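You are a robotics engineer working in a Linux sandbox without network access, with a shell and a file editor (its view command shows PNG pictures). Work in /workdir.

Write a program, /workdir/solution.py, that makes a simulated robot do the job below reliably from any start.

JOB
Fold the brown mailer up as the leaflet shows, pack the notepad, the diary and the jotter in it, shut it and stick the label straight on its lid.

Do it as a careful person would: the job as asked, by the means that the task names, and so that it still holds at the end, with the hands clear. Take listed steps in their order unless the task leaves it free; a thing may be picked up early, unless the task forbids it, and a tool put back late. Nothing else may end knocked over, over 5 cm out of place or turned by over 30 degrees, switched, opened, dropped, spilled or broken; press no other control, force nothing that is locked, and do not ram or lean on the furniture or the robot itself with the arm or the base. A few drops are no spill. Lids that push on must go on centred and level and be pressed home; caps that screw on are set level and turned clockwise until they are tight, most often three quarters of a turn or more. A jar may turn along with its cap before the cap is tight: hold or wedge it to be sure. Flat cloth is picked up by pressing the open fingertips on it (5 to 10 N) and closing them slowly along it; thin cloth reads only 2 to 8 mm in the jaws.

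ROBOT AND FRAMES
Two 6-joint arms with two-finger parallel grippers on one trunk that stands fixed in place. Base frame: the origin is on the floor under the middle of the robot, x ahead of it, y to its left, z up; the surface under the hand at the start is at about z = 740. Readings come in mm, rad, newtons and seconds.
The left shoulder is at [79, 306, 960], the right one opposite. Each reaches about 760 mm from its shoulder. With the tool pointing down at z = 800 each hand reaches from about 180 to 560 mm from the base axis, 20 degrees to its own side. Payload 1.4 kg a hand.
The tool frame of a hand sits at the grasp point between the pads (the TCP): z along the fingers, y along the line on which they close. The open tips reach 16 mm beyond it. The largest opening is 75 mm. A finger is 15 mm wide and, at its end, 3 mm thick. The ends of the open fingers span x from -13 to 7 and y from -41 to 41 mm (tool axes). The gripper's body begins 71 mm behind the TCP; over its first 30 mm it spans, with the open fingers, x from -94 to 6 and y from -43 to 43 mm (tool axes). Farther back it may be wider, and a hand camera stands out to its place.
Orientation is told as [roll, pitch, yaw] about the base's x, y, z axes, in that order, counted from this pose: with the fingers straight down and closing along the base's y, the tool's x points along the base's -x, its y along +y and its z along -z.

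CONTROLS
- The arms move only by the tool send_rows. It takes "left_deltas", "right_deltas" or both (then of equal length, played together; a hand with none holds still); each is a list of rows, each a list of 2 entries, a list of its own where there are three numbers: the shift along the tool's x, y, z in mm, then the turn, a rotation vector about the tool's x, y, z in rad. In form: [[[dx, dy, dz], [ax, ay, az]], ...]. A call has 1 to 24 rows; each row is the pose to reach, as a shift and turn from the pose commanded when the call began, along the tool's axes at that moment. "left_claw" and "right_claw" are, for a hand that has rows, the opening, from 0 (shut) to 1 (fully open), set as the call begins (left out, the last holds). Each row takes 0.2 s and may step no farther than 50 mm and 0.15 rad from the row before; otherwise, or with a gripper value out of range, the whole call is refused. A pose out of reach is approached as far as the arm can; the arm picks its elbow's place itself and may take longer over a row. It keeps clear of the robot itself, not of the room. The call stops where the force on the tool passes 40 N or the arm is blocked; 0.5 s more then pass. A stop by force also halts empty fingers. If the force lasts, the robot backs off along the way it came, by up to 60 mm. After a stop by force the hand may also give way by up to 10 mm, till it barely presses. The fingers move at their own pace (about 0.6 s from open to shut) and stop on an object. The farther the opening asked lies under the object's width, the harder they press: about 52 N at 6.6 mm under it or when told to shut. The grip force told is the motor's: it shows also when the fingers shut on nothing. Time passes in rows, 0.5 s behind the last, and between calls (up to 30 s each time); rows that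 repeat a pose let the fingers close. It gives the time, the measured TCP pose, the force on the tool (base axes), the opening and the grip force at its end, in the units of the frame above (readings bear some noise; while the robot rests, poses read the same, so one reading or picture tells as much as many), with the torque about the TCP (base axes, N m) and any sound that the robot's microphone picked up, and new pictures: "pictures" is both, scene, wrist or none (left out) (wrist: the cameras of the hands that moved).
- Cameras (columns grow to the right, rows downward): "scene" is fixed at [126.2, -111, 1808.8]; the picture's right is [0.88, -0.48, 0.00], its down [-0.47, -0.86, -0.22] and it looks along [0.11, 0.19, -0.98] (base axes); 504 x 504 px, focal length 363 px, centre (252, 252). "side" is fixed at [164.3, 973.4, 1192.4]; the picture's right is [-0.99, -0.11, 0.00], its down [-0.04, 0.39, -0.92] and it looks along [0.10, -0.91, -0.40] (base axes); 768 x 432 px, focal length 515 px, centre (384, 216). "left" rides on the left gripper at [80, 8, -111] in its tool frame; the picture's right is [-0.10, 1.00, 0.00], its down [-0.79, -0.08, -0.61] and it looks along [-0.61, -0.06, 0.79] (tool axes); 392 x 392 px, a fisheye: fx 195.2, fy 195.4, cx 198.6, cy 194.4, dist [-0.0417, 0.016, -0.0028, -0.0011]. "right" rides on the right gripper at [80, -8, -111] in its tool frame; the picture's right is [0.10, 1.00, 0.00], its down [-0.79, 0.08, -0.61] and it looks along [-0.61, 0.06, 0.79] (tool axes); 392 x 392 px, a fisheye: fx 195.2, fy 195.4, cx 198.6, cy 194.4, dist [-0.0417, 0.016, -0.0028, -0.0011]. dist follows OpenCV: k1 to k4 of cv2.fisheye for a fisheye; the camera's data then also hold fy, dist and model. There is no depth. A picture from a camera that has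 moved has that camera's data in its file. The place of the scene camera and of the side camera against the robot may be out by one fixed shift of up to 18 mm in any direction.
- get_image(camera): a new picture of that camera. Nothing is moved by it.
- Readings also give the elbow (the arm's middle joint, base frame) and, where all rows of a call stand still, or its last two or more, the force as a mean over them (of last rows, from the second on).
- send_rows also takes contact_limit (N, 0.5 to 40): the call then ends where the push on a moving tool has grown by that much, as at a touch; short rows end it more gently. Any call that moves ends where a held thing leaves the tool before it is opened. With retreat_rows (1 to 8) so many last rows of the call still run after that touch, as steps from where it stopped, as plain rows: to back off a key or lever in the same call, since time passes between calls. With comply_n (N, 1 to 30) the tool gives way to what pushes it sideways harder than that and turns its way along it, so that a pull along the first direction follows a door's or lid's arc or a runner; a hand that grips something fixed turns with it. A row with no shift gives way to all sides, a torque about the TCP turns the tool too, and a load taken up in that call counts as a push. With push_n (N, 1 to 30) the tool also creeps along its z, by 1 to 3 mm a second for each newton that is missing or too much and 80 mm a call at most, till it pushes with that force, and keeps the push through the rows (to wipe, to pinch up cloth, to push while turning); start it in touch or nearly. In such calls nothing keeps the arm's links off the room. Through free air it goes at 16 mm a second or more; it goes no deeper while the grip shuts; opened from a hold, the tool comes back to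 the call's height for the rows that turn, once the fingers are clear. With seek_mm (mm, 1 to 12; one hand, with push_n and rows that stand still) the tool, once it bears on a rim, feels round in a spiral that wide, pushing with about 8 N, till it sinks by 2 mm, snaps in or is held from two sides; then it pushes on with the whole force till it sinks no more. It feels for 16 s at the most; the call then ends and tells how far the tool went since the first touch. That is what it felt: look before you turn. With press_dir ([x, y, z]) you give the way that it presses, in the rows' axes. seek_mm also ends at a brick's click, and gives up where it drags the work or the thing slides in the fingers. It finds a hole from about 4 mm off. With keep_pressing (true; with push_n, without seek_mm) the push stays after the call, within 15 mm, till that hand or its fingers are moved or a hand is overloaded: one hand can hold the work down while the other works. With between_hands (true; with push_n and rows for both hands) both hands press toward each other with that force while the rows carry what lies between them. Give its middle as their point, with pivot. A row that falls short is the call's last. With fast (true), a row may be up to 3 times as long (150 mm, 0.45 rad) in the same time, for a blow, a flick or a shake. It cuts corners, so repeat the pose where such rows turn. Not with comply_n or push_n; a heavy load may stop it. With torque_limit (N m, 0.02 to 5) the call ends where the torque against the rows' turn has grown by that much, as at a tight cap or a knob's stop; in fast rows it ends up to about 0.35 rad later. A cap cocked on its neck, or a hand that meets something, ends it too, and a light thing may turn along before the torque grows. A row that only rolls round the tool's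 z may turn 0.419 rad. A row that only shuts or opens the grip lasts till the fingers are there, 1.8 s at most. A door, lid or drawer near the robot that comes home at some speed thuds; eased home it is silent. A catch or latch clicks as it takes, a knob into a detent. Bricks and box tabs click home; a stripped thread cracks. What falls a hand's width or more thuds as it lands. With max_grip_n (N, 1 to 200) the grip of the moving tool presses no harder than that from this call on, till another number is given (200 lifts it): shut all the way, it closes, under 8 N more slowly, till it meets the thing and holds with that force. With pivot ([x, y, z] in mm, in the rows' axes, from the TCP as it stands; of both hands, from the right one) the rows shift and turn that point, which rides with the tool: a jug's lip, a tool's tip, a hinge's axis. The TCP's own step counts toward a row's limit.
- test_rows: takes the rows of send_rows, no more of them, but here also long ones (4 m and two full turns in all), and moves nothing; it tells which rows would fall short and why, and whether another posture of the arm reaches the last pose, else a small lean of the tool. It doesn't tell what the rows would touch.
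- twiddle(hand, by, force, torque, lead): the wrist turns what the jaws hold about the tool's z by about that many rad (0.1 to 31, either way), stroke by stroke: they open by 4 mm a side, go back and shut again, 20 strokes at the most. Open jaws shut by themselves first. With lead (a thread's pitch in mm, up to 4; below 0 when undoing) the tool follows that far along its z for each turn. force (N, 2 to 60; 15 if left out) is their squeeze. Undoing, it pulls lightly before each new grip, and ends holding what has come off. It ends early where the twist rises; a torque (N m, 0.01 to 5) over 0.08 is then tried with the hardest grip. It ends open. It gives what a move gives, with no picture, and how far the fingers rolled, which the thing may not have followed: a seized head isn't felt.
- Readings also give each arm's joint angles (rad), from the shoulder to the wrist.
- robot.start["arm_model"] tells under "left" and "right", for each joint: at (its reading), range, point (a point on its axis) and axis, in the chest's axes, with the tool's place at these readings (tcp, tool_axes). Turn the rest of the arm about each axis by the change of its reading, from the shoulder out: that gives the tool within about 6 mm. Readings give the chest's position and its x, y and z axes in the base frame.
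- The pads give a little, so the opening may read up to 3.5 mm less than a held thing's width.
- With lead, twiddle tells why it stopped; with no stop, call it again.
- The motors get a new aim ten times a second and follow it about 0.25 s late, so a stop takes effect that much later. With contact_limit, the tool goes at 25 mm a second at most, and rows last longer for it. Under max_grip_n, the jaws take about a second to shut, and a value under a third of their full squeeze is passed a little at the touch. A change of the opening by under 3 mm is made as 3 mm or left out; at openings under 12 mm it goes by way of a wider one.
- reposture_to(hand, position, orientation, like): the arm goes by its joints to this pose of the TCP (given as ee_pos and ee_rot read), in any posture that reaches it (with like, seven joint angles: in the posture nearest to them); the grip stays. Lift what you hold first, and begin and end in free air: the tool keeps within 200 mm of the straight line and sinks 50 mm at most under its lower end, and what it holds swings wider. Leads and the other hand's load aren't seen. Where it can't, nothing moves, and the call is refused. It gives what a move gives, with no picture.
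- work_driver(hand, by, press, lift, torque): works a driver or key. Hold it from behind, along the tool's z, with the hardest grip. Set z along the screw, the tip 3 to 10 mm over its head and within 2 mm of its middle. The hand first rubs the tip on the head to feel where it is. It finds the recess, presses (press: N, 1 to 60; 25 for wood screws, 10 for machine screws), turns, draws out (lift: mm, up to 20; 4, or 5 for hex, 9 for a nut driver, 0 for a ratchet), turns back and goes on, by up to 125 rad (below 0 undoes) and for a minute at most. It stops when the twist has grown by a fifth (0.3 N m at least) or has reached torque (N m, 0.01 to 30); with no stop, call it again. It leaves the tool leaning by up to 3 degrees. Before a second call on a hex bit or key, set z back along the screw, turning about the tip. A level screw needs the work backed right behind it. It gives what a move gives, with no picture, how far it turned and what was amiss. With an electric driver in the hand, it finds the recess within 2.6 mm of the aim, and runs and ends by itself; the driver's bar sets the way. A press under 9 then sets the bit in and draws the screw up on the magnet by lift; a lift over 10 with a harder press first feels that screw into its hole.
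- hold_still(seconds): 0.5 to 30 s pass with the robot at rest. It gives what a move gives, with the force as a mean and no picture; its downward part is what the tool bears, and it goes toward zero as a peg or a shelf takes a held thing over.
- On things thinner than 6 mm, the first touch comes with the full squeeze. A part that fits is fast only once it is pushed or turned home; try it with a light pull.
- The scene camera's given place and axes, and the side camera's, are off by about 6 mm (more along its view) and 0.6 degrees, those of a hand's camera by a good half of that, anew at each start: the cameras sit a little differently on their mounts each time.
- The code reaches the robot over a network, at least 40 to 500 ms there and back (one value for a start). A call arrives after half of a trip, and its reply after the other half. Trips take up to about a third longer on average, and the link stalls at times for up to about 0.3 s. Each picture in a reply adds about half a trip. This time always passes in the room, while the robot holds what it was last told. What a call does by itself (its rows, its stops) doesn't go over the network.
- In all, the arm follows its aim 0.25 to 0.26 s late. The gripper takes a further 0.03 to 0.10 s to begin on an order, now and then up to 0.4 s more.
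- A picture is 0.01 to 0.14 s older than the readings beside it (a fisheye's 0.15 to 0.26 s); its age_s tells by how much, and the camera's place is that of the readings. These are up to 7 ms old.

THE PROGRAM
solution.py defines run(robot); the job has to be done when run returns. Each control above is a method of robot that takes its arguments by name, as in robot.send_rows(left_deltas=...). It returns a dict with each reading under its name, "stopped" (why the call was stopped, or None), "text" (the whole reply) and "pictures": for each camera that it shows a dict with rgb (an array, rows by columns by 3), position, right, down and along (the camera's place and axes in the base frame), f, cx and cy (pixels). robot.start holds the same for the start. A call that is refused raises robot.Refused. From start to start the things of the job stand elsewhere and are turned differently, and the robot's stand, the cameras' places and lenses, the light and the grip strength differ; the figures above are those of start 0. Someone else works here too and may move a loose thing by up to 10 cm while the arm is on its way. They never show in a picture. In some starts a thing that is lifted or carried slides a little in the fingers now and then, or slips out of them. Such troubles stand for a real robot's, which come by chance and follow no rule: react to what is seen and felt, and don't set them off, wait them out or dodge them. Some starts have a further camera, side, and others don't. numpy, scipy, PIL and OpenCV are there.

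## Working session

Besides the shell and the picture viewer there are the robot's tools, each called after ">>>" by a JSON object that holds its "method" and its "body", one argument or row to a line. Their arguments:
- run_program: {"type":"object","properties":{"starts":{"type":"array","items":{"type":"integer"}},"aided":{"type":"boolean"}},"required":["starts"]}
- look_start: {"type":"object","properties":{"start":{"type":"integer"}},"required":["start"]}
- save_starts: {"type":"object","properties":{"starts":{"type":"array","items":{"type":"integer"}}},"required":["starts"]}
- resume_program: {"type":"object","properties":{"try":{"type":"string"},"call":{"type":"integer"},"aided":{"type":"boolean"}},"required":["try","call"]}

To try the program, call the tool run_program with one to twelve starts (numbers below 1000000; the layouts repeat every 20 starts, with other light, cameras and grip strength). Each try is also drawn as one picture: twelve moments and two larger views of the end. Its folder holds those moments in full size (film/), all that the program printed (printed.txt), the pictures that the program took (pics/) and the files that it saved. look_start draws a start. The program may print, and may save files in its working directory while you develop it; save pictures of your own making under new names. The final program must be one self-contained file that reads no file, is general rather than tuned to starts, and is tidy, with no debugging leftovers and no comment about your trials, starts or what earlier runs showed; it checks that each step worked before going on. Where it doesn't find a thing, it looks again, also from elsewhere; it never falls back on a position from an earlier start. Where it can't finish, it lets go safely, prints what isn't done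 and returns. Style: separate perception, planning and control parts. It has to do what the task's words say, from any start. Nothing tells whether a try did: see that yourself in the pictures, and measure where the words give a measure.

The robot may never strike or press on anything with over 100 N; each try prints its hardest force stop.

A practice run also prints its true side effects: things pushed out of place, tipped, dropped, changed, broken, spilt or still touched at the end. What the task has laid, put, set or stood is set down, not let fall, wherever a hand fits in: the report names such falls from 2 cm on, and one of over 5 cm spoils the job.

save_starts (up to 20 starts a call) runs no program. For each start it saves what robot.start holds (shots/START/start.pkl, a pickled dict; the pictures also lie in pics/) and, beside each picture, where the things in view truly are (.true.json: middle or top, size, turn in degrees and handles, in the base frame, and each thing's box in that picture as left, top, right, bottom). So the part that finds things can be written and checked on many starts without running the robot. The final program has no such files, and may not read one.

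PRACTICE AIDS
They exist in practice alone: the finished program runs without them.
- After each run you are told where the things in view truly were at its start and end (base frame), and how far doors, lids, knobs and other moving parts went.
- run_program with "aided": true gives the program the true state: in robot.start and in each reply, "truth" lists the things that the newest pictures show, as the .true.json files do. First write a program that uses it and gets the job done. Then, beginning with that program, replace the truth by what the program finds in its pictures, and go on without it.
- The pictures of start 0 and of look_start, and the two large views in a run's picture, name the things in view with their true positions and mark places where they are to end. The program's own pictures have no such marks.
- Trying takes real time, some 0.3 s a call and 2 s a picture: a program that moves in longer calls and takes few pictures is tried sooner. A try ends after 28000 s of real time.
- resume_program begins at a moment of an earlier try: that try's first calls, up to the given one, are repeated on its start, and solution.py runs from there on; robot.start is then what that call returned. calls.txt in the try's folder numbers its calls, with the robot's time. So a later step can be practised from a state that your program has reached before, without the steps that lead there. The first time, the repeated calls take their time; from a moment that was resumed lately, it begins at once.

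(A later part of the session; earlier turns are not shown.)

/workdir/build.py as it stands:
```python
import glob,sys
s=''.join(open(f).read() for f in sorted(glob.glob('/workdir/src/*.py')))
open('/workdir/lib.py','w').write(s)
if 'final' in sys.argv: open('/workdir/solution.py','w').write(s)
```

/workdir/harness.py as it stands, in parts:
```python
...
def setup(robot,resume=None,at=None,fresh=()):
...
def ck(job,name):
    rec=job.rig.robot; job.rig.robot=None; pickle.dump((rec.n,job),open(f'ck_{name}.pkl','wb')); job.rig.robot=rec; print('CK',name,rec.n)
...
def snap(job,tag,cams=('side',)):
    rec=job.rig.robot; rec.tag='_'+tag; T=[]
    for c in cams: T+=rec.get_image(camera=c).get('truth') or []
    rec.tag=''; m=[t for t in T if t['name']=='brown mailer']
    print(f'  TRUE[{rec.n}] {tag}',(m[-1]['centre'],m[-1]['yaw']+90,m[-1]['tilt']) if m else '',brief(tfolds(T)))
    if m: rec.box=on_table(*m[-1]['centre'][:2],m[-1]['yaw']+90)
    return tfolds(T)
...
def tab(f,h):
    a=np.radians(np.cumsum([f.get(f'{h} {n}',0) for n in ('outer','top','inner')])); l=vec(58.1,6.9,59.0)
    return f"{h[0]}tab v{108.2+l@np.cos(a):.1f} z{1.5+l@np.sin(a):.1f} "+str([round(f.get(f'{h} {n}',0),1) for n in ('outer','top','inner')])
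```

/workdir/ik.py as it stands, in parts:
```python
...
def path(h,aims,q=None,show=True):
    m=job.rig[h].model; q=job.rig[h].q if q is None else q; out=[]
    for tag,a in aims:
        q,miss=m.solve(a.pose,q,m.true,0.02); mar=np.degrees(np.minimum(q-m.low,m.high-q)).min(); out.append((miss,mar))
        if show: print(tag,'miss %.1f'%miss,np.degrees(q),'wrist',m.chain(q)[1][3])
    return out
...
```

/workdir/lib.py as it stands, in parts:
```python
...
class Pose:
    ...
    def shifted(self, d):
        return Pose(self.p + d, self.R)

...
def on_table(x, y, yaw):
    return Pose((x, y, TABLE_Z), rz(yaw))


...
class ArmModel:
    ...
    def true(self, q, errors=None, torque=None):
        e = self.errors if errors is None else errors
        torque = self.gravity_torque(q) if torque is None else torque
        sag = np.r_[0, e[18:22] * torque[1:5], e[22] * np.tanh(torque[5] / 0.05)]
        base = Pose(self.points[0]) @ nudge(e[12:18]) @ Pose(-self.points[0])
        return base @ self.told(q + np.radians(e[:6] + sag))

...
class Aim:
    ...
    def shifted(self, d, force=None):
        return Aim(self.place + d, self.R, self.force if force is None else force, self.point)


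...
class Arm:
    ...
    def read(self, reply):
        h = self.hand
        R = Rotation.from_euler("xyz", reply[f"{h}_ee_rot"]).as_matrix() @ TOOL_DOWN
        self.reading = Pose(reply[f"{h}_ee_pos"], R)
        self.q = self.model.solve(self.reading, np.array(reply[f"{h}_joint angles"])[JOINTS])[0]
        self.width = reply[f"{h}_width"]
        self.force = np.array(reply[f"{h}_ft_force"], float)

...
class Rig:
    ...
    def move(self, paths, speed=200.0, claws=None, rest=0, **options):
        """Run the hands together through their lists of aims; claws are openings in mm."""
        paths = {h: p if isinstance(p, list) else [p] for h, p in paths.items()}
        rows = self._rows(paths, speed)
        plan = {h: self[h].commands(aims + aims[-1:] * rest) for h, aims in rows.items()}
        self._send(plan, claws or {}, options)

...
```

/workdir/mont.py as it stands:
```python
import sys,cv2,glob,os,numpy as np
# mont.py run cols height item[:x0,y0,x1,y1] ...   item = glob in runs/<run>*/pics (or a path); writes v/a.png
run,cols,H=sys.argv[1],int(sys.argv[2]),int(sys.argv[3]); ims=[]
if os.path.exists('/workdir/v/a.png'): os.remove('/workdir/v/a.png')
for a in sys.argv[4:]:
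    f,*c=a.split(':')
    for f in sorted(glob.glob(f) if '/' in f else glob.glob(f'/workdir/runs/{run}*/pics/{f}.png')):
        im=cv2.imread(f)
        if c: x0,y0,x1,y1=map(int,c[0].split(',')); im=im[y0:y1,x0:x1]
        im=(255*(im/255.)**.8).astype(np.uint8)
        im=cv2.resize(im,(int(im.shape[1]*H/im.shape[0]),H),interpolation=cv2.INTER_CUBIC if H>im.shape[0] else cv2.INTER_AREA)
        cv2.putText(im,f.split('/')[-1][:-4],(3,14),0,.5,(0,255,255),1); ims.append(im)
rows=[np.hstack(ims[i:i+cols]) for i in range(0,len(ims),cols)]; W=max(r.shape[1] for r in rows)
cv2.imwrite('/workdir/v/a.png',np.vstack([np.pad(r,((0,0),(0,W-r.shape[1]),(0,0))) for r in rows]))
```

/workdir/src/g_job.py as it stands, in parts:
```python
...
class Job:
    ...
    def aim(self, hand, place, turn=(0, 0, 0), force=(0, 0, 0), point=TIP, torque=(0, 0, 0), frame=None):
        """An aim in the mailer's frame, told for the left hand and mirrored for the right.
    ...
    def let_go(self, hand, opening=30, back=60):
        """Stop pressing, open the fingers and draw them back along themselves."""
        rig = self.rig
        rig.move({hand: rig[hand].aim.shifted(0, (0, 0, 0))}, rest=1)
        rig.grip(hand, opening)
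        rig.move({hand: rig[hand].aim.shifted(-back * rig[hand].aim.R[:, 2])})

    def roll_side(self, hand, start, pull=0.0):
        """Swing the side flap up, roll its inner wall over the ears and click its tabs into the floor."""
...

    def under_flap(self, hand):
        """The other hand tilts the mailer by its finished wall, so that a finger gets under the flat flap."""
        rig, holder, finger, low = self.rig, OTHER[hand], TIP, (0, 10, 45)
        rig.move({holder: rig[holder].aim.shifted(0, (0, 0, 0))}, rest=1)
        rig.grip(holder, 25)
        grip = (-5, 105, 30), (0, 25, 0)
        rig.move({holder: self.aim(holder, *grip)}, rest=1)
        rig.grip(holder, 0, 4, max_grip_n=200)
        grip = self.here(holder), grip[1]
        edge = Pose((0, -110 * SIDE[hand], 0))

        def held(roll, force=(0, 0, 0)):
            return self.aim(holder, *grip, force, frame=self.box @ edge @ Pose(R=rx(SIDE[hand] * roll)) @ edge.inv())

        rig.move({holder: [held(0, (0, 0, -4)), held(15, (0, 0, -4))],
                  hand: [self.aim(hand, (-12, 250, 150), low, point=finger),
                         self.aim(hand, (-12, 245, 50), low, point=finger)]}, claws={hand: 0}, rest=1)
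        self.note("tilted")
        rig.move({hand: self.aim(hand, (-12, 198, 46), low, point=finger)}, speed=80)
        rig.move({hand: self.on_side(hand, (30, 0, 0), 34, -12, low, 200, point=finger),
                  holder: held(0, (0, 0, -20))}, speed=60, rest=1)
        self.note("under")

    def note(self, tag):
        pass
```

```bash
cd /workdir; cat src/c_vision.py src/d_scene.py; cat runs/083*/log.txt; cat tl.py ik.py
```

```text
# =============================================================================
# Perception
# =============================================================================

class Picture:
    """A camera's picture with its lens, its given pose and its colour classes."""

    def __init__(self, name, data):
        self.name = name
        self.rgb = np.asarray(data["rgb"])
        axes = np.column_stack([data["right"], data["down"], data["along"]])
        self.pose = Pose(data["position"], Rotation.from_matrix(axes).as_matrix())
        self.focal = vec(data["f"], data.get("fy", data["f"]))
        self.centre = vec(data["cx"], data["cy"]) - 0.5
        self.dist = np.array(data["dist"], float) if data.get("model") == "fisheye" else None
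        self.smooth = cv2.GaussianBlur(self.rgb.astype(np.float32), (0, 0), 0.6) + 2.0
        red, green, blue = np.moveaxis(self.smooth, 2, 0)
        self.light = self.smooth.mean(2)
        self.warm, self.yellow = np.log(red / green), np.log(green / blue)
        self.table = (self.warm < -0.06) & (self.yellow > -0.3) & (self.light > 22)
        self.card = (self.warm > 0.09) & (self.warm + self.yellow > 0.3) & (self.yellow > 0.13) & (self.light > 25)

    def project(self, points, pose=None):
        """Pixels of base-frame points, seen from the given pose."""
        pose = pose or self.pose
        local = (np.asarray(points, float) - pose.p) @ pose.R
        if self.dist is None:
            return self.centre + self.focal * local[..., :2] / np.maximum(local[..., 2:], 1.0)
        radius = np.hypot(local[..., 0], local[..., 1]) + 1e-9
        angle = np.arctan2(radius, local[..., 2])
        return self.centre + self.focal * local[..., :2] * (self._bent(np.minimum(angle, 1.7)) / radius)[..., None]

    def _bent(self, angle):
        k, t = self.dist, angle * angle
        return angle * (1 + t * (k[0] + t * (k[1] + t * (k[2] + t * k[3]))))

    def rays(self, pixels):
        """Unit directions of pixels in the camera's own axes."""
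        xy = (np.asarray(pixels, float) - self.centre) / self.focal
        radius = np.linalg.norm(xy, axis=-1, keepdims=True) + 1e-9
        if self.dist is None:
            angle = np.arctan(radius)
        else:
            angles = np.linspace(0, 1.7, 400)
            angle = np.interp(radius, self._bent(angles), angles)
        return np.concatenate([xy / radius * np.sin(angle), np.cos(angle)], -1)

    def inside(self, pixels):
        height, width = self.light.shape
        ok = ((pixels >= 2) & (pixels <= (width - 3, height - 3))).all(-1)
        if self.dist is not None:
            ok &= np.linalg.norm(pixels - self.centre, axis=-1) < 192
        return ok

    @staticmethod
    def sample(layer, pixels):
        flat = np.asarray(pixels, np.float32).reshape(-1, 2)
        layer = layer.astype(np.float32, copy=False)
        planes = [layer] if layer.ndim == 2 else np.moveaxis(layer, 2, 0)
        values = [ndimage.map_coordinates(p, flat.T[::-1], order=1) for p in planes]
        return np.stack(values, -1).reshape(np.shape(pixels)[:-1] + layer.shape[2:])


class Shape:
    """The mailer's panels and edge samples, placed by a pose and crease angles."""

    def __init__(self, spacing=5.0):
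        self.samples = {}
        for name, (_, _, _, outline) in PANELS.items():
            points, normals = outline_samples(outline, spacing)
            rim, _ = outline_samples(outline, 12.0)
            self.samples[name] = (points, normals)

    def edges(self, pose, folds):
        """Edge points on both faces, the edge's direction there and its outward normal."""
        poses = panel_poses(folds)
        faces, along, outward = [], [], []
        for name, (points, normals) in self.samples.items():
            place = pose @ poses[name]
            zero = np.zeros((len(points), 1))
            faces.append(np.stack([place(np.hstack([points, zero + z])) for z in (0, CARD)], 1))
            along.append(np.hstack([-normals[:, 1:], normals[:, :1], zero]) @ place.R.T)
            outward.append(np.hstack([normals, zero]) @ place.R.T)
        return np.concatenate(faces), np.concatenate(along), np.concatenate(outward)

    @staticmethod
    def mask(picture, camera, pose, folds, scale=2):
        """The mailer's silhouette, drawn `scale` times finer than the picture."""
        mask = np.zeros(np.array(picture.light.shape) * scale, np.uint8)
        for name, place in panel_poses(folds).items():
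            corners = np.array(PANELS[name][3], float)
            steps = np.linspace(0, 1, 6, endpoint=False)[:, None]
            rim = (corners[:, None] + steps * (np.roll(corners, -1, 0) - corners)[:, None]).reshape(-1, 2)
            for z in (0, CARD / 2, CARD):
                pixels = picture.project((pose @ place)(np.column_stack([rim, np.full(len(rim), z)])), camera)
                pixels = np.clip((pixels + 0.5) * scale - 0.5, -4000, 4000)
                cv2.fillPoly(mask, [np.round(pixels * 8).astype(np.int32)], 1, shift=3)
        return mask


SHAPE = Shape()


def silhouette(picture, camera, pose, folds):
    """Edge samples on the mailer's outline: (index, face), pixel, outward normal in the picture."""
    faces, along, _ = SHAPE.edges(pose, folds)
    pixels = picture.project(faces, camera)
    tangent = picture.project(faces[:, 0] + along, camera) - pixels[:, 0]
    tangent /= np.linalg.norm(tangent, axis=1, keepdims=True) + 1e-9
    normal = tangent[:, ::-1] * (1, -1)
    mask = SHAPE.mask(picture, camera, pose, folds)
    found = []
    for sign in (1, -1):
        face = (sign * np.einsum("nfk,nk->nf", pixels, normal)).argmax(1)
        pixel = pixels[np.arange(len(face)), face]
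        ok = picture.inside(pixel)
        for reach in (1.5, 3.0):
            probe = np.round((pixel + sign * reach * normal + 0.5) * 2 - 0.5).astype(int)
            probe = np.clip(probe, 0, np.array(mask.shape[::-1]) - 1)
            ok &= mask[probe[:, 1], probe[:, 0]] == 0
        found.append((np.flatnonzero(ok), face[ok], pixel[ok], sign * normal[ok]))
    return [np.concatenate(part) for part in zip(*found)]


def card_edges(picture, pixels, normals, reach):
    """How far along each normal the nearest step from card to table lies (nan: none)."""
    steps = np.arange(-reach - 3, reach + 3.01, 0.5)
    line = pixels[:, None] + steps[:, None] * normals[:, None]
    seen = picture.inside(line)
    card = (picture.sample(picture.card, line) > 0.5) & seen
    table = (picture.sample(picture.table, line) > 0.5) & seen
    colour = picture.sample(picture.smooth, line)
    level = colour[..., 0] - colour[..., 1] - 0.04 * colour[..., 1]
    k = np.arange(6, len(steps) - 6)
    middle = (level[:, k - 4] + level[:, k + 5]) / 2
    crossing = (level[:, k] >= middle) & (level[:, k + 1] < middle) & card[:, k - 5] & table[:, k + 6]
    offset = steps[k] + 0.5 * (level[:, k] - middle) / np.maximum(level[:, k] - level[:, k + 1], 1e-6)
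    offset = np.where(crossing, offset, np.inf)
    best = offset[np.arange(len(offset)), np.abs(offset).argmin(1)]
    return np.where(np.isfinite(best), best, np.nan)


def fit_edges(pictures, state, sigmas, reaches, start=None):
    """Fit parameters so that the mailer's drawn outline lies on its edges in the pictures.

    state(x) gives (camera poses, the mailer's pose, crease angles); the prior on x is zero
    with these sigmas.  Returns x, its covariance and the share of the outline that was matched.
    """
    sigmas = np.asarray(sigmas, float)
    x = np.zeros(len(sigmas)) if start is None else np.array(start, float)
    for reach in reaches:
        cameras, pose, folds = state(x)
        matches, drawn = [], 0
        for picture, camera in zip(pictures, cameras):
            index, face, pixel, normal = silhouette(picture, camera, pose, folds)
            offset = card_edges(picture, pixel, normal, reach) if len(index) else np.zeros(0)
            ok = np.isfinite(offset)
            matches.append((index[ok], face[ok], pixel[ok] + offset[ok, None] * normal[ok], normal[ok]))
            drawn += len(index)

        def residuals(y):
            cams, place, angles = state(y)
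            faces = SHAPE.edges(place, angles)[0]
            return np.concatenate([np.einsum("nk,nk->n", p.project(faces[i, f], c) - target, n)
                                   for p, c, (i, f, target, n) in zip(pictures, cams, matches)])

        r = residuals(x)
        nudges = np.diag(sigmas * 1e-3)
        J = np.column_stack([(residuals(x + d) - r) * 1e3 for d in nudges])
        step, scale = np.zeros(len(x)), max(0.6, reach / 4)
        for _ in range(8):
            weight = 0.5 / scale ** 2 / (1 + ((r + J @ step) / scale) ** 2) ** 2
            H = J.T @ (J * weight[:, None]) + np.eye(len(x))
            step = -np.linalg.solve(H, J.T @ (weight * r) + x / sigmas)
        x = x + step * sigmas
    matched = np.sum(np.abs(r + J @ step) < 1.2)
    return x, np.linalg.inv(H) * np.outer(sigmas, sigmas), matched, drawn


def table_grid(step, x_range=(100, 860), y_range=(-660, 700), z=TABLE_Z):
    xs, ys = np.arange(*x_range, step), np.arange(*y_range, step)
    X, Y = np.meshgrid(xs, ys, indexing="ij")
    return np.stack([X, Y, np.full(X.shape, z)], -1).astype(float)


def from_above(picture, layer, grid, camera=None):
    """A layer of a picture as it lies on a level grid; zero where the picture shows nothing."""
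    pixels = picture.project(grid, camera)
    return picture.sample(layer, pixels) * picture.inside(pixels)


def find_blank(pictures):
    """The flat blank's rough pose: where its outline best covers card and is ringed by table."""
    step, half = 4.0, 80
    grid = table_grid(step, (-150, 900), (-700, 700))
    evidence = sum(from_above(p, p.card.astype(np.float32) - p.table, grid) for p in pictures).astype(np.float32)
    best = (-np.inf, None)
    for yaw in np.arange(-60, 60.1, 2.0):
        stencil = np.zeros((2 * half + 1,) * 2, np.uint8)
        for _, _, _, outline in PANELS.values():
            cells = np.array(outline) @ rz(yaw)[:2, :2].T / step + half
            cv2.fillPoly(stencil, [np.round(cells[:, ::-1] * 8).astype(np.int32)], 1, shift=3)
        ringed = 2.0 * stencil - cv2.dilate(stencil, np.ones((13, 13), np.uint8))
        score = cv2.matchTemplate(evidence, ringed.astype(np.float32), cv2.TM_CCORR) / stencil.sum()
        i, j = np.unravel_index(score.argmax(), score.shape)
        if score[i, j] > best[0]:
            best = (score[i, j], on_table(*grid[i + half, j + half, :2], yaw))
    return best[1] if best[0] > 0.4 else None


def locate_camera(picture, camera, mailer):
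    """A camera's pose in the flat blank's frame, with its covariance; None if too little is seen."""
    def state(x):
        return [Pose(camera.p + x[:3], rot(np.radians(x[3:])) @ camera.R)], mailer, {}

    x, covariance, matched, drawn = fit_edges([picture], state, [15] * 3 + [4] * 3, [24, 16, 10, 6, 3, 2, 2])
    if matched < max(90, 0.4 * drawn):
        return None
    return mailer.inv() @ state(x)[0][0], covariance + np.diag([0.15] * 3 + [0.004] * 3)


class Calibration:
    """Finds the arms' errors, the fixed cameras' poses and the blank's pose from views of the flat blank."""

    FIXED_SIGMA = vec(11, 11, 12, 0.6, 0.6, 0.6)

    def __init__(self, models, mailer):
        self.models, self.mailer = models, mailer
        self.views, self.fixed = [], {}

    def joints(self, picture):
        """The joint readings at which a hand camera's picture was taken."""
        model = self.models[picture.name]
        return model.solve(picture.pose @ model.mount.inv(), model.at)[0]

    def camera(self, picture):
        if picture.name in self.models:
            return self.models[picture.name].camera(self.joints(picture))
        return self.fixed.get(picture.name, picture.pose)

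    def add(self, picture):
        found = locate_camera(picture, self.camera(picture), self.mailer)
        if found:
            q = self.joints(picture) if picture.name in self.models else None
            torque = None if q is None else self.models[picture.name].gravity_torque(q)
            self.views.append((picture.name, picture.pose, q, torque, found[0], np.linalg.cholesky(found[1])))
            self._solve()
        return found is not None

    def _solve(self):
        count = len(ArmModel.ERROR_MEAN)

        def errors(x, hand):
            first = 3 + count * HANDS.index(hand)
            return ArmModel.ERROR_MEAN + ArmModel.ERROR_SIGMA * x[first:first + count]

        def residuals(x):
            mailer, out = on_table(*x[:3]), [x[3:]]
            for name, given, q, torque, local, root in self.views:
                seen = mailer @ local
                expected = given if q is None else self.models[name].camera(q, errors(x, name), torque)
                miss = np.r_[expected.p - seen.p, np.degrees(rotvec(expected.R @ seen.R.T))]
                miss = miss / self.FIXED_SIGMA if q is None else np.linalg.solve(root, miss)
                out.append(miss / (1 + miss @ miss / 25) ** 0.25)
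            return np.concatenate(out)

        x = np.r_[self.mailer.p[:2], self.mailer.yaw, np.concatenate(
            [(self.models[h].errors - ArmModel.ERROR_MEAN) / ArmModel.ERROR_SIGMA for h in HANDS])]
        x = least_squares(residuals, x, method="lm", xtol=1e-4, ftol=1e-4).x
        self.mailer = on_table(*x[:3])
        for hand in HANDS:
            self.models[hand].errors = errors(x, hand)
        self.fixed = {name: self.mailer @ local for name, _, q, _, local, _ in self.views if q is None}
resumed at 147 off 1.2
  TRUE[155] loc [383.8  76.9   0.8] ypr [9.8 0.1 0. ] back=91 front=89 Lbe=89 Lfe=89 Lw=3 lid=-2 Rbe=90 Rfe=90 | ~Li=2 Lo=5 Lt=4 Ri=1 Ro=39 Rt=1
CK lid 155
 [158] up l [ 59.1  80.6 101.2] e[-7.3  4.9 -8.3] r3 F[ 0.5  1.7 23.7] w2 | r [ -15.  -104.4   94. ] e[-3.   8.7  5.3] r2 F[ 2.9 -1.5 -0.5] w60
  TRUE[159] up [381.9  76.9   0.8] ypr [9.1 0.1 0. ] Lbe=89 Lw=3 lid=-2 Rbe=90 Rfe=90 Ri=4 Ro=90 Rt=5 | ~back=91 front=89 Lfe=89 Li=2 Lo=5 Lt=4
 [160] down l [ 59.7  80.8 101.8] e[-6.6  5.1 -7.7] r3 F[ 2.5  0.4 24.5] w2 | r [-14.5 -79.1  20. ] e[-6.5 -3.1 -5. ] r2 F[0.  1.2 3.3] w60
  TRUE[161] down [381.8  76.9   0.5] ypr [ 8.9 -0.1 -0. ] front=89 Lbe=89 Lw=4 lid=-2 Rbe=90 Rfe=90 Ri=50 Ro=90 Rt=99 | ~back=91 Lfe=89 Li=2 Lo=5 Lt=4
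 [162] squeezed l [ 60.8  80.8 101.9] e[-5.5  5.1 -7.6] r3 F[ 3.1 -1.1 22.4] w2 | r [ -13.9 -105.5   19.9] e[-5.9 -0.5 -2.1] r1 F[-1.8 -1.2  3.9] w8
  TRUE[163] squeezed [381.5  76.2   0.5] ypr [ 9.4 -0.1  0.1] front=88 Lbe=89 Lw=3 lid=1 Rbe=90 Rfe=90 Ri=105 Ro=90 Rt=75 | ~back=88 Lfe=89 Li=2 Lo=5 Lt=4
   [165] heard: click, click
 [165] slid l [ 60.9  80.6 102. ] e[-5.5  4.9 -7.5] r3 F[ 2.3 -1.4 24.6] w2 | r [ -18.7 -109.3    9.4] e[ -4.8  -3.8 -10.4] r1 F[ 0.2  0.9 17.4] w9
  TRUE[166] slid [381.5  76.2   0.4] ypr [ 9.5 -0.1  0. ] front=88 Lbe=89 Lw=3 lid=1 Rbe=90 Rfe=90 Ri=98 Ro=90 Rt=83 | ~back=89 Lfe=89 Li=2 Lo=5 Lt=4
True rtab v101.9 z1.5 [89.6, 82.8, 97.7]
CK right 166
  TRUE[171] loc [381.3  76.1   1.5] ypr [ 9.5 -0.1  0.6] back=89 front=88 Lbe=89 Lw=9 Rbe=90 Rfe=90 Ri=98 Ro=90 Rt=83 | ~Lfe=89 Li=2 Lo=5 Lt=4
 [176] tilted l [-13.6 245.5  50. ] e[-1.6  0.5  0. ] r0 F[-0.3  1.2  2. ] w0 | r [  -4.7 -112.5   29.3] e[-0.1  0.2 -0.9] r0 F[3.5 2.3 1.7] w9
  TRUE[177] tilted [380.   74.5  29.1] ypr [ 9.5  0.  15.4] back=89 front=88 Li=1 Lt=1 Rbe=90 Rfe=90 Ri=98 Ro=90 Rt=83 | ~Lbe=89 Lfe=89 Lw=9
 [179] under l [-13.1 194.8  48.2] e[-1.1 -1.4  1.1] r0 F[ 2.7  3.5 -2. ] w0 | r [  -6.8 -104.7   28.5] e[-2.2  0.  -1.4] r1 F[-2.9 -3.  21.3] w9
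  TRUE[180] under [379.9  78.1   2.7] ypr [ 9.4 -0.1  1.1] Lfe=89 Li=9 Lo=23 Lt=10 Rbe=90 Rfe=90 Ri=98 Ro=90 Rt=83 | ~back=89 front=88 Lbe=89 Lw=9
 [182] up l [ -2.7 129.6  85.5] e[ 9.3 16.5 -3.2] r4 F[ 2.7 13.9  2.1] w59 | r [  -5.1 -110.2   28.5] e[-0.5 -5.5 -1.4] r1 F[-2.5 -6.4 21.8] w9
  TRUE[183] up [385.2  71.7   1.3] ypr [8.2 0.1 0.5] Lbe=89 Lfe=89 Lo=71 Lt=2 Rbe=90 Rfe=90 Ri=97 Ro=90 Rt=83 | ~back=87 front=88 Lw=9
 [184] down l [-10.5  78.7  22. ] e[-2.5  2.7 -3. ] r1 F[-0.1 -1.5  3.5] w60 | r [  -5.1 -111.6   27.8] e[-0.5 -6.9 -2.1] r2 F[ 0.4 -0.5 21.5] w9
  TRUE[185] down [385.   71.6   0.4] ypr [ 8.5 -0.1  0. ] Lbe=90 Lfe=89 Li=56 Lo=89 Lt=98 Rbe=90 Rfe=90 Ri=97 Ro=90 Rt=83 | ~back=86 front=88 Lw=9
 [186] squeezed l [ -9.5 101.5  21.9] e[-1.5 -3.5 -0.1] r1 F[-2.   0.5  3.6] w8 | r [  -4.5 -111.4   28. ] e[ 0.1 -6.6 -2. ] r2 F[-0.8  0.1 21.5] w9
  TRUE[187] squeezed [385.   71.9   0.5] ypr [ 8.4  0.1 -0. ] Lbe=90 Lfe=90 Li=109 Lo=90 Lt=71 Rbe=90 Rfe=90 Ri=97 Ro=90 Rt=83 | ~back=86 front=86 Lw=9
   [188] left hand out of reach, approached as far as the arm can: row 6 (row 6: the arm would meet the robot's body; short by 7.0 mm and 0.017 rad)
EXC Blocked left hand out of reach, approached as far as the arm can: row 6 (row 6: the arm would meet the robot's body; short by 7.0 mm and 0.017 rad) [('run', 13), ('roll_side', 1075), ('move', 648), ('_send', 717)]
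 [188] at exc l [-11.7 101.8  20.6] e[0. 0. 0.] r0 F[-3.4  3.  18.5] w8 | r [  -4.4 -111.5   28.1] e[ 0.2 -6.8 -1.9] r2 F[-0.1  0.1 19.8] w9
  TRUE[191] exc ([385.0, 72.0, 741.0], 8.0, 0) Lbe=90 Lfe=90 Li=109 Lo=90 Lt=71 Rbe=90 Rfe=90 Ri=97 Ro=90 Rt=83
import json,glob,pickle,numpy as np,cv2
def truth(s):
    T={}
    for f in glob.glob(f'/workdir/shots/{s}/pics/*.true.json'):
        for t in json.load(open(f))['things']: T[t['name']]=t
    return T
def start(s): return pickle.load(open(f'/workdir/shots/{s}/start.pkl','rb'))
def proj(c,P):
    P=np.asarray(P,float)-np.array(c['position'])
    x,y,z=P@np.array(c['right']),P@np.array(c['down']),P@np.array(c['along'])
    if c.get('model')=='fisheye':
        r=np.hypot(x,y)+1e-9; th=np.arctan2(r,z); k=c['dist']; t2=th*th
        d=th*(1+t2*(k[0]+t2*(k[1]+t2*(k[2]+t2*k[3]))))
        return np.stack([c['cx']+c['f']*d*x/r,c['cy']+c['fy']*d*y/r],-1)
    return np.stack([c['cx']+c['f']*x/z,c['cy']+c['f']*y/z],-1)
def rect(c,ctr,a,ur,vr,z,k=2):
    u=np.arange(ur[1],ur[0],-1/k); v=np.arange(vr[1],vr[0],-1/k)
    V,U=np.meshgrid(v,u)
    P=np.stack([ctr[0]+U*np.cos(a)-V*np.sin(a),ctr[1]+U*np.sin(a)+V*np.cos(a),0*U+z],-1)
    p=proj(c,P).astype(np.float32)
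    return cv2.remap(c['rgb'],p[...,0]-.5,p[...,1]-.5,cv2.INTER_CUBIC)
def save(n,im): cv2.imwrite('/workdir/v/'+n+'.png',im[...,::-1])
def mpose(T):
    import lib
    m=T['brown mailer']; a=m['yaw']+90
    P=lib.panel_poses({}); 
    H={'left inner wall':(0,222.4),'right inner wall':(0,-222.4),'left front ear':(-82.7,152),'right front ear':(-82.7,-152),'left back ear':(82.7,152),'right back ear':(82.7,-152)}
    A=[(0,0)]; B=[m['centre'][:2]]
    for n,h in H.items():
        if 'brown mailer '+n in T: A.append(h); B.append(T['brown mailer '+n]['handles'][0][:2])
    A=np.array(A,float);B=np.array(B,float)
    if len(A)>2:
        a0=A-A.mean(0); b0=B-B.mean(0); a=np.degrees(np.arctan2((a0[:,0]*b0[:,1]-a0[:,1]*b0[:,0]).sum(),(a0*b0).sum()))
    c=B.mean(0)-lib.rz(a)[:2,:2]@A.mean(0)
    return lib.on_table(*c,a)
def overlay(pic,cam,pose,folds,k=2,all=False):
    import lib
    im=cv2.resize(pic.rgb,None,fx=k,fy=k,interpolation=cv2.INTER_CUBIC)
    px=pic.project(lib.SHAPE.edges(pose,folds)[0][:,1],cam) if all else lib.silhouette(pic,cam,pose,folds)[2]
    for p in px:
        if np.abs(p).max()<3000: cv2.circle(im,tuple(np.round((p+.5)*k-.5).astype(int).tolist()),1,(255,0,255),-1)
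    return im
import pickle,glob
from lib import *
np.set_printoptions(precision=0,suppress=True,linewidth=200)
n,job=pickle.load(open(glob.glob('/workdir/runs/017*/ck_drag.pkl')[0],'rb'))
def path(h,aims,q=None,show=True):
    m=job.rig[h].model; q=job.rig[h].q if q is None else q; out=[]
    for tag,a in aims:
        q,miss=m.solve(a.pose,q,m.true,0.02); mar=np.degrees(np.minimum(q-m.low,m.high-q)).min(); out.append((miss,mar))
        if show: print(tag,'miss %.1f'%miss,np.degrees(q),'wrist',m.chain(q)[1][3])
    return out
if __name__=='__main__':
    m=job.rig['left'].model; print(np.degrees(m.low),np.degrees(m.high))
    for bx in (345,400):
        job.box=on_table(bx,0,0)
        def at(u0,b,r,roll,T=(0,0,60)):
            t=np.radians(b); a=job.aim('left',vec(u0,84,1.5)+r*vec(np.cos(t),0,np.sin(t)),T); a.R=a.R@rz(roll); return b,a
        path('left',[at(-59,b,234,b) for b in (0,30,60,80,100)])
        path('left',[at(59,b,112,b) for b in (0,45,90,120,140,165)])
```

View /workdir/start0/pics/000_side.png

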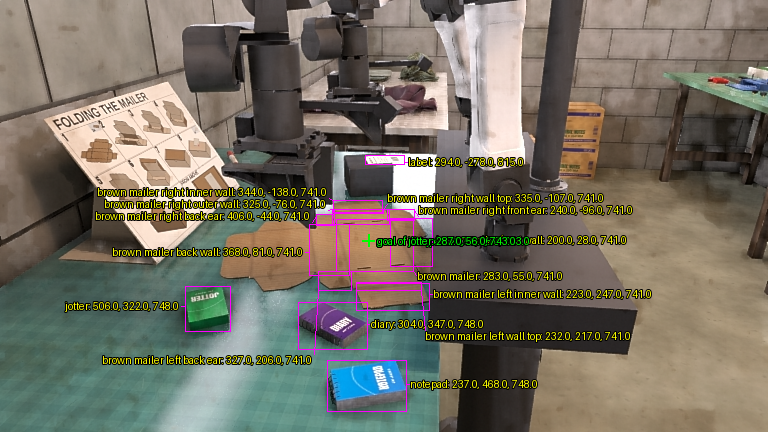

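```bash
cd /workdir; python3 - <<'E'
import json,glob
for f in glob.glob('shots/15/pics/*scene.true.json'):
    d=json.load(open(f))
    print([k for k in d])
    for t in d['things']:
        if t['name'] in('label','jotter','diary','notepad','brown mailer','brown mailer lid') or 'goal' in t['name'] or 'tuck' in t['name'] or 'feed' in t['name']: print(t)
    for k in d:
        if k!='things': print(k,d[k])
E
grep -h "Lw=" runs/021*/log.txt runs/036*/log.txt runs/037*/log.txt | head -12
python3 - <<'E'
import re
s=open('/workdir/src/g_job.py').read()
s=s.replace('''    def under_flap(self, hand):''','''    def under_flap(self, hand, goal):''')
s=s.replace('''        rig.move({holder: [held(0, (0, 0, -4)), held(15, (0, 0, -4))],
''','''        rig.move({holder: held(0)})
        self.box = goal
        rig.move({holder: [held(0, (0, 0, -2)), held(15, (0, 0, -4))],
''')
open('/workdir/src/g_job.py','w').write(s)
E
python3 build.py
cat > solution.py <<'E'
import sys
sys.path.insert(0,'/workdir')
from harness import *
@guard
def run(robot):
    job,rec=setup(robot,('083','right')); rig=job.rig
    A=job.aim; here=job.here; L,R='left','right'
    rig.move({L:rig[L].aim.shifted(0,job.box.R@(1.5,0,-10))},rest=1); job.note('pulled')
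    job.let_go(L,50,110); job.locate()
    job.under_flap(L,on_table(410,30,-3)); print(job.roll_side(L,30),tab(job.tf,L)); ck(job,'left')
    job.let_go(L,30,70); job.let_go(R,30,70); job.locate(); snap(job,'end',('side','left','right')); ck(job,'box')
E
```

```text
['time_s', 'things']
{'name': 'brown mailer', 'centre': [322.0, -11.0, 741.0], 'size': [216.0, 118.0, 3.0], 'yaw': -82.0, 'tilt': 0, 'foot_top_z': [740.0, 743.0], 'box': [246, 255, 340, 362]}
{'name': 'notepad', 'centre': [342.0, 322.0, 748.0], 'size': [90.0, 56.0, 16.0], 'yaw': -13.0, 'tilt': 0, 'foot_top_z': [740.0, 756.0], 'box': [165, 425, 217, 475]}
{'name': 'diary', 'centre': [472.0, 390.0, 748.0], 'size': [90.0, 56.0, 16.0], 'yaw': 6.0, 'tilt': 0, 'foot_top_z': [740.0, 756.0], 'box': [82, 415, 142, 467]}
{'name': 'jotter', 'centre': [472.0, 270.0, 748.0], 'size': [90.0, 56.0, 16.0], 'yaw': -127.0, 'tilt': 0, 'foot_top_z': [740.0, 756.0]}
{'name': 'label', 'centre': [506.0, -268.0, 815.0], 'size': [62.0, 90.0, 0.0], 'yaw': -88.0, 'tilt': 0, 'foot_top_z': [814.0, 816.0], 'box': [257, 128, 307, 167]}
time_s 0.0
  TRUE[51] wing ([344.0, -3.0, 742.0], 4.0, 0) Lw=14
  TRUE[61] raised [346.   -2.    0.4] ypr [ 3.7 -0.1  0. ] back=44 front=1 Lo=1 Lw=16 Ro=1 | ~lid=1
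  TRUE[69] over [346.   -1.9   0.4] ypr [ 3.7 -0.   0. ] back=143 Lbe=-14 Lw=15 lid=49 Rbe=-14 | ~
  TRUE[71] back [346.   -1.8   0.4] ypr [ 3.7 -0.  -0. ] Lbe=-3 Lw=15 Rbe=-3 Rfe=1 | ~back=79 front=1 lid=24
  TRUE[78] t [380.5   0.4  55. ] ypr [ 3.8 64.7  0.2] back=64 Lw=15 lid=20 Rfe=1 | ~front=1
  TRUE[68] over [335.5  -3.9   0.6] ypr [ 6.3 -0.   0.1] back=136 Lbe=-2 Lw=12 lid=4 Rbe=-2 | ~
  TRUE[70] back [335.6  -3.8   0.7] ypr [6.4 0.1 0.1] Lbe=-1 Lw=13 Rbe=-1 Rfe=1 | ~back=68 front=1 lid=1
  TRUE[76] loc [367.6  -0.3  53.6] ypr [ 6.3 61.2 -0.1] back=61 Lw=13 Rfe=1 | ~front=1
  TRUE[80] pinched [364.7  -0.1  51.5] ypr [ 6.3 57.9 -0. ] back=58 front=3 Lw=13 Rfe=1 | ~
  TRUE[83] folded [336.   -3.4   0.4] ypr [ 6.5 -0.  -0.1] back=58 front=98 Lw=13 Rfe=1 | ~
  TRUE[85] loc [336.   -3.4   0.4] ypr [ 6.5 -0.  -0.1] back=58 front=98 Lw=13 Rfe=1 | ~
  TRUE[88] loc [388.5   8.7   0.3] ypr [ 0.1  0.1 -0.1] back=58 front=89 Rfe=1 | ~Lo=1 Lw=13
```

>>> {"method": "resume_program", "body": {
  "try": "runs/083_start15",
  "call": 166,
  "aided": true
}}

```text
start 15: the program ran to its end; ended at 330 s after 38 calls; force stops 0; side effects: none; picture: runs/084_start15/film.png
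truly, at the start (base frame, mm): brown mailer middle [322.0, -11.0, 741.0], turned -82.0 degrees; notepad middle [342.0, 322.0, 748.0], turned -13.0 degrees; brown mailer inside top [326.0, -10.0, 743.0], turned -82.0 degrees; diary middle [472.0, 390.0, 748.0], turned 6.0 degrees; jotter middle [472.0, 270.0, 748.0], turned -127.0 degrees; label middle [506.0, -268.0, 815.0], turned -88.0 degrees; brown mailer front wall middle [235.0, -23.0, 741.0], turned to 0.0 degrees (shut 90.0, open 0.0); brown mailer left inner wall middle [295.0, 189.0, 741.0], turned to 0.0 degrees (shut 90.0, open 0.0); brown mailer right front ear middle [254.0, -153.0, 741.0], turned to -0.0 degrees (shut 90.0, open 0.0); brown mailer right outer wall middle [341.0, -147.0, 741.0], turned to 0.0 degrees (shut 90.0, open 0.0); brown mailer left wall top middle [299.0, 157.0, 741.0], turned to 0.0 degrees (shut 90.0, open 0.0); brown mailer left back ear middle [390.0, 131.0, 741.0], turned to 0.0 degrees (shut 90.0, open 0.0); brown mailer left front ear middle [219.0, 107.0, 741.0], turned to -0.0 degrees (shut 90.0, open 0.0); brown mailer back wall middle [410.0, 1.0, 741.0], turned to -0.0 degrees (shut 90.0, open 0.0); brown mailer left outer wall middle [304.0, 125.0, 741.0], turned to 0.0 degrees (shut 90.0, open 0.0); brown mailer right wall top middle [345.0, -179.0, 741.0], turned to 0.0 degrees (shut 90.0, open 0.0)
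truly, at the end (base frame, mm): brown mailer middle [411.0, 28.0, 741.0], turned -94.0 degrees; notepad middle [335.0, 333.0, 748.0], turned -8.0 degrees; brown mailer inside top [415.0, 28.0, 743.0], turned -94.0 degrees; diary middle [472.0, 390.0, 748.0], turned 6.0 degrees; jotter middle [513.0, 286.0, 748.0], turned -119.0 degrees; label middle [506.0, -268.0, 815.0], turned -88.0 degrees; brown mailer right wall top middle [404.0, -77.0, 800.0], turned to 82.9 degrees (shut 90.0, open 0.0); brown mailer left wall top middle [418.0, 133.0, 800.0], turned to 81.5 degrees (shut 90.0, open 0.0); brown mailer right front ear middle [371.0, -75.0, 770.0], turned to 89.5 degrees (shut 90.0, open 0.0); brown mailer left inner wall middle [417.0, 129.0, 772.0], turned to 97.7 degrees (shut 90.0, open 0.0); brown mailer left outer wall middle [418.0, 137.0, 771.0], turned to 89.6 degrees (shut 90.0, open 0.0); brown mailer right inner wall middle [405.0, -73.0, 772.0], turned to 96.3 degrees (shut 90.0, open 0.0); brown mailer right outer wall middle [404.0, -80.0, 771.0], turned to 89.5 degrees (shut 90.0, open 0.0); brown mailer right lid wing middle [463.0, -94.0, 858.0], turned to 0.5 degrees (shut 90.0, open 0.0); brown mailer left back ear middle [451.0, 131.0, 770.0], turned to 89.5 degrees (shut 90.0, open 0.0); brown mailer front wall middle [352.0, 32.0, 770.0], turned to 89.0 degrees (shut 90.0, open 0.0)
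truly, parts that move: brown mailer front wall turns from 90 (shut) to 0 (open) degrees: 0 at the start, 0 to 89.4 on the way, 89 at the end; brown mailer left inner wall turns from 90 (shut) to 0 (open) degrees: 0 at the start, -0.1 to 110.4 on the way, 97.7 at the end; brown mailer right front ear turns from 90 (shut) to 0 (open) degrees: -0 at the start, -0 to 90 on the way, 89.5 at the end; brown mailer right outer wall turns from 90 (shut) to 0 (open) degrees: 0 at the start, 0 to 90.4 on the way, 89.5 at the end; brown mailer left wall top turns from 90 (shut) to 0 (open) degrees: 0 at the start, 0 to 98.2 on the way, 81.5 at the end; brown mailer left back ear turns from 90 (shut) to 0 (open) degrees: 0 at the start, 0 to 89.8 on the way, 89.5 at the end; brown mailer left front ear turns from 90 (shut) to 0 (open) degrees: -0 at the start, -0 to 91.3 on the way, 89.5 at the end; brown mailer back wall turns from 90 (shut) to 0 (open) degrees: -0 at the start, -0 to 92.3 on the way, 88.7 at the end
```

```bash
cd /workdir; cat runs/084*/log.txt
```

```text
resumed at 166 off 0.2
 [167] pulled l [ 67.1  80.1 106.3] e[ 0.8  4.4 -3.2] r1 F[-4.3  0.6  9.2] w2 | r [ -18.5 -109.1    8.1] e[ -4.7  -3.6 -11.8] r1 F[ 1.9 -0.1 16.5] w9
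  TRUE[168] pulled [381.5  76.2   0.5] ypr [ 9.4 -0.1  0. ] front=88 Lbe=89 Lw=3 Rbe=90 Rfe=90 Ri=98 Ro=90 Rt=83 | ~back=89 Lfe=89 Li=2 Lo=5 Lt=4
  TRUE[173] loc [381.3  76.1   1.5] ypr [ 9.5 -0.1  0.6] back=89 front=88 Lbe=89 Lw=9 Rbe=90 Rfe=90 Ri=98 Ro=90 Rt=83 | ~Lfe=89 Li=2 Lo=5 Lt=4
 [179] tilted l [-12.8 244.1  49. ] e[-0.8 -0.9 -1. ] r0 F[-0.6  0.5  2.1] w0 | r [  -6.8 -109.2   28.6] e[-1.4  3.3 -0.7] r1 F[2.5 2.5 0.9] w9
  TRUE[180] tilted [405.7  30.7  29.7] ypr [-2.4  0.  15.7] front=88 Li=1 Lt=1 Rbe=90 Rfe=90 Ri=98 Ro=90 Rt=82 | ~back=89 Lbe=89 Lfe=89 Lw=9
 [182] under l [-12.4 194.8  48.4] e[-0.4 -1.4  1.3] r0 F[ 2.4  1.5 -1.7] w0 | r [  -8.  -102.7   27.7] e[-2.6  2.3 -1.2] r1 F[-3.6 -3.3 21.7] w9
  TRUE[183] under [406.4  34.5   4.5] ypr [-2.5 -0.   2.1] Lfe=89 Li=8 Lo=24 Lt=9 Rbe=90 Rfe=90 Ri=98 Ro=90 Rt=83 | ~back=89 front=88 Lbe=89 Lw=9
 [185] up l [ -3.2 133.   88.1] e[ 8.8 19.9 -0.6] r4 F[ 1.7 13.   1.4] w59 | r [  -6.5 -105.3   27.8] e[-1.1 -0.3 -1.1] r1 F[-0.5 -5.4 22.1] w9
  TRUE[186] up [410.2  29.3   3.1] ypr [-3.4 -0.   1.4] Lbe=89 Lfe=89 Lo=72 Lt=1 Rbe=90 Rfe=90 Ri=98 Ro=90 Rt=83 | ~back=88 front=88 Lw=9
 [187] down l [-15.9  80.6  18.5] e[-7.9  4.6 -6.5] r2 F[-0.2 -1.5  4.2] w60 | r [  -6.3 -107.2   27.6] e[-0.9 -2.2 -1.3] r1 F[ 0.6  0.2 20.7] w9
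  TRUE[188] down [409.8  29.1   0.5] ypr [-3.3 -0.  -0. ] Lbe=90 Lfe=91 Li=54 Lo=90 Lt=98 Rbe=90 Rfe=90 Ri=98 Ro=90 Rt=83 | ~back=87 front=88 Lw=9
 [189] squeezed l [-13.8 104.7  19.2] e[-5.8 -0.3 -2.8] r1 F[-1.2  0.7  2.9] w8 | r [  -5.3 -107.5   27.9] e[ 0.1 -2.6 -1.1] r1 F[-0.4 -0.2 21.8] w9
  TRUE[190] squeezed [410.9  28.1   0.6] ypr [-3.6 -0.  -0. ] Lbe=90 Lfe=90 Li=110 Lo=90 Lt=70 Rbe=90 Rfe=90 Ri=98 Ro=90 Rt=83 | ~back=86 front=87 Lw=9
   [192] heard: click, click
 [192] slid l [-20.3 107.6  10.2] e[-6.5  2.9 -9. ] r1 F[ 2.2 -1.4 18.5] w9 | r [  -5.1 -107.8   27.7] e[ 0.3 -2.9 -1.2] r1 F[-2.8 -1.7 22.3] w9
  TRUE[193] slid [410.9  28.2   0.5] ypr [-3.6 -0.  -0. ] Lbe=90 Lfe=90 Li=99 Lo=90 Lt=82 Rbe=90 Rfe=90 Ri=97 Ro=90 Rt=83 | ~back=89 front=89 Lw=9
True ltab v101.8 z1.6 [89.9, 81.7, 98.7]
CK left 193
  TRUE[201] loc [411.   28.1   0.5] ypr [-3.6  0.  -0. ] Lfe=90 Li=98 Lo=90 Lt=82 Rbe=90 Rfe=90 Ri=96 Ro=90 Rt=83 | ~back=89 front=89 Lbe=90 Lw=9 lid=1
  TRUE[204] end ([411.0, 28.0, 741.0], -4.0, 0) front=89 Lbe=90 Lfe=90 Li=98 Lo=90 Lt=82 Rbe=90 Rfe=90 Ri=96 Ro=90 Rt=83
CK box 204
```

```bash
cd /workdir; python3 mont.py 084 3 420 'p*end_side:180,60,600,400' 'p*end_left' 'p*end_right'
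```

```text
(no output)
```

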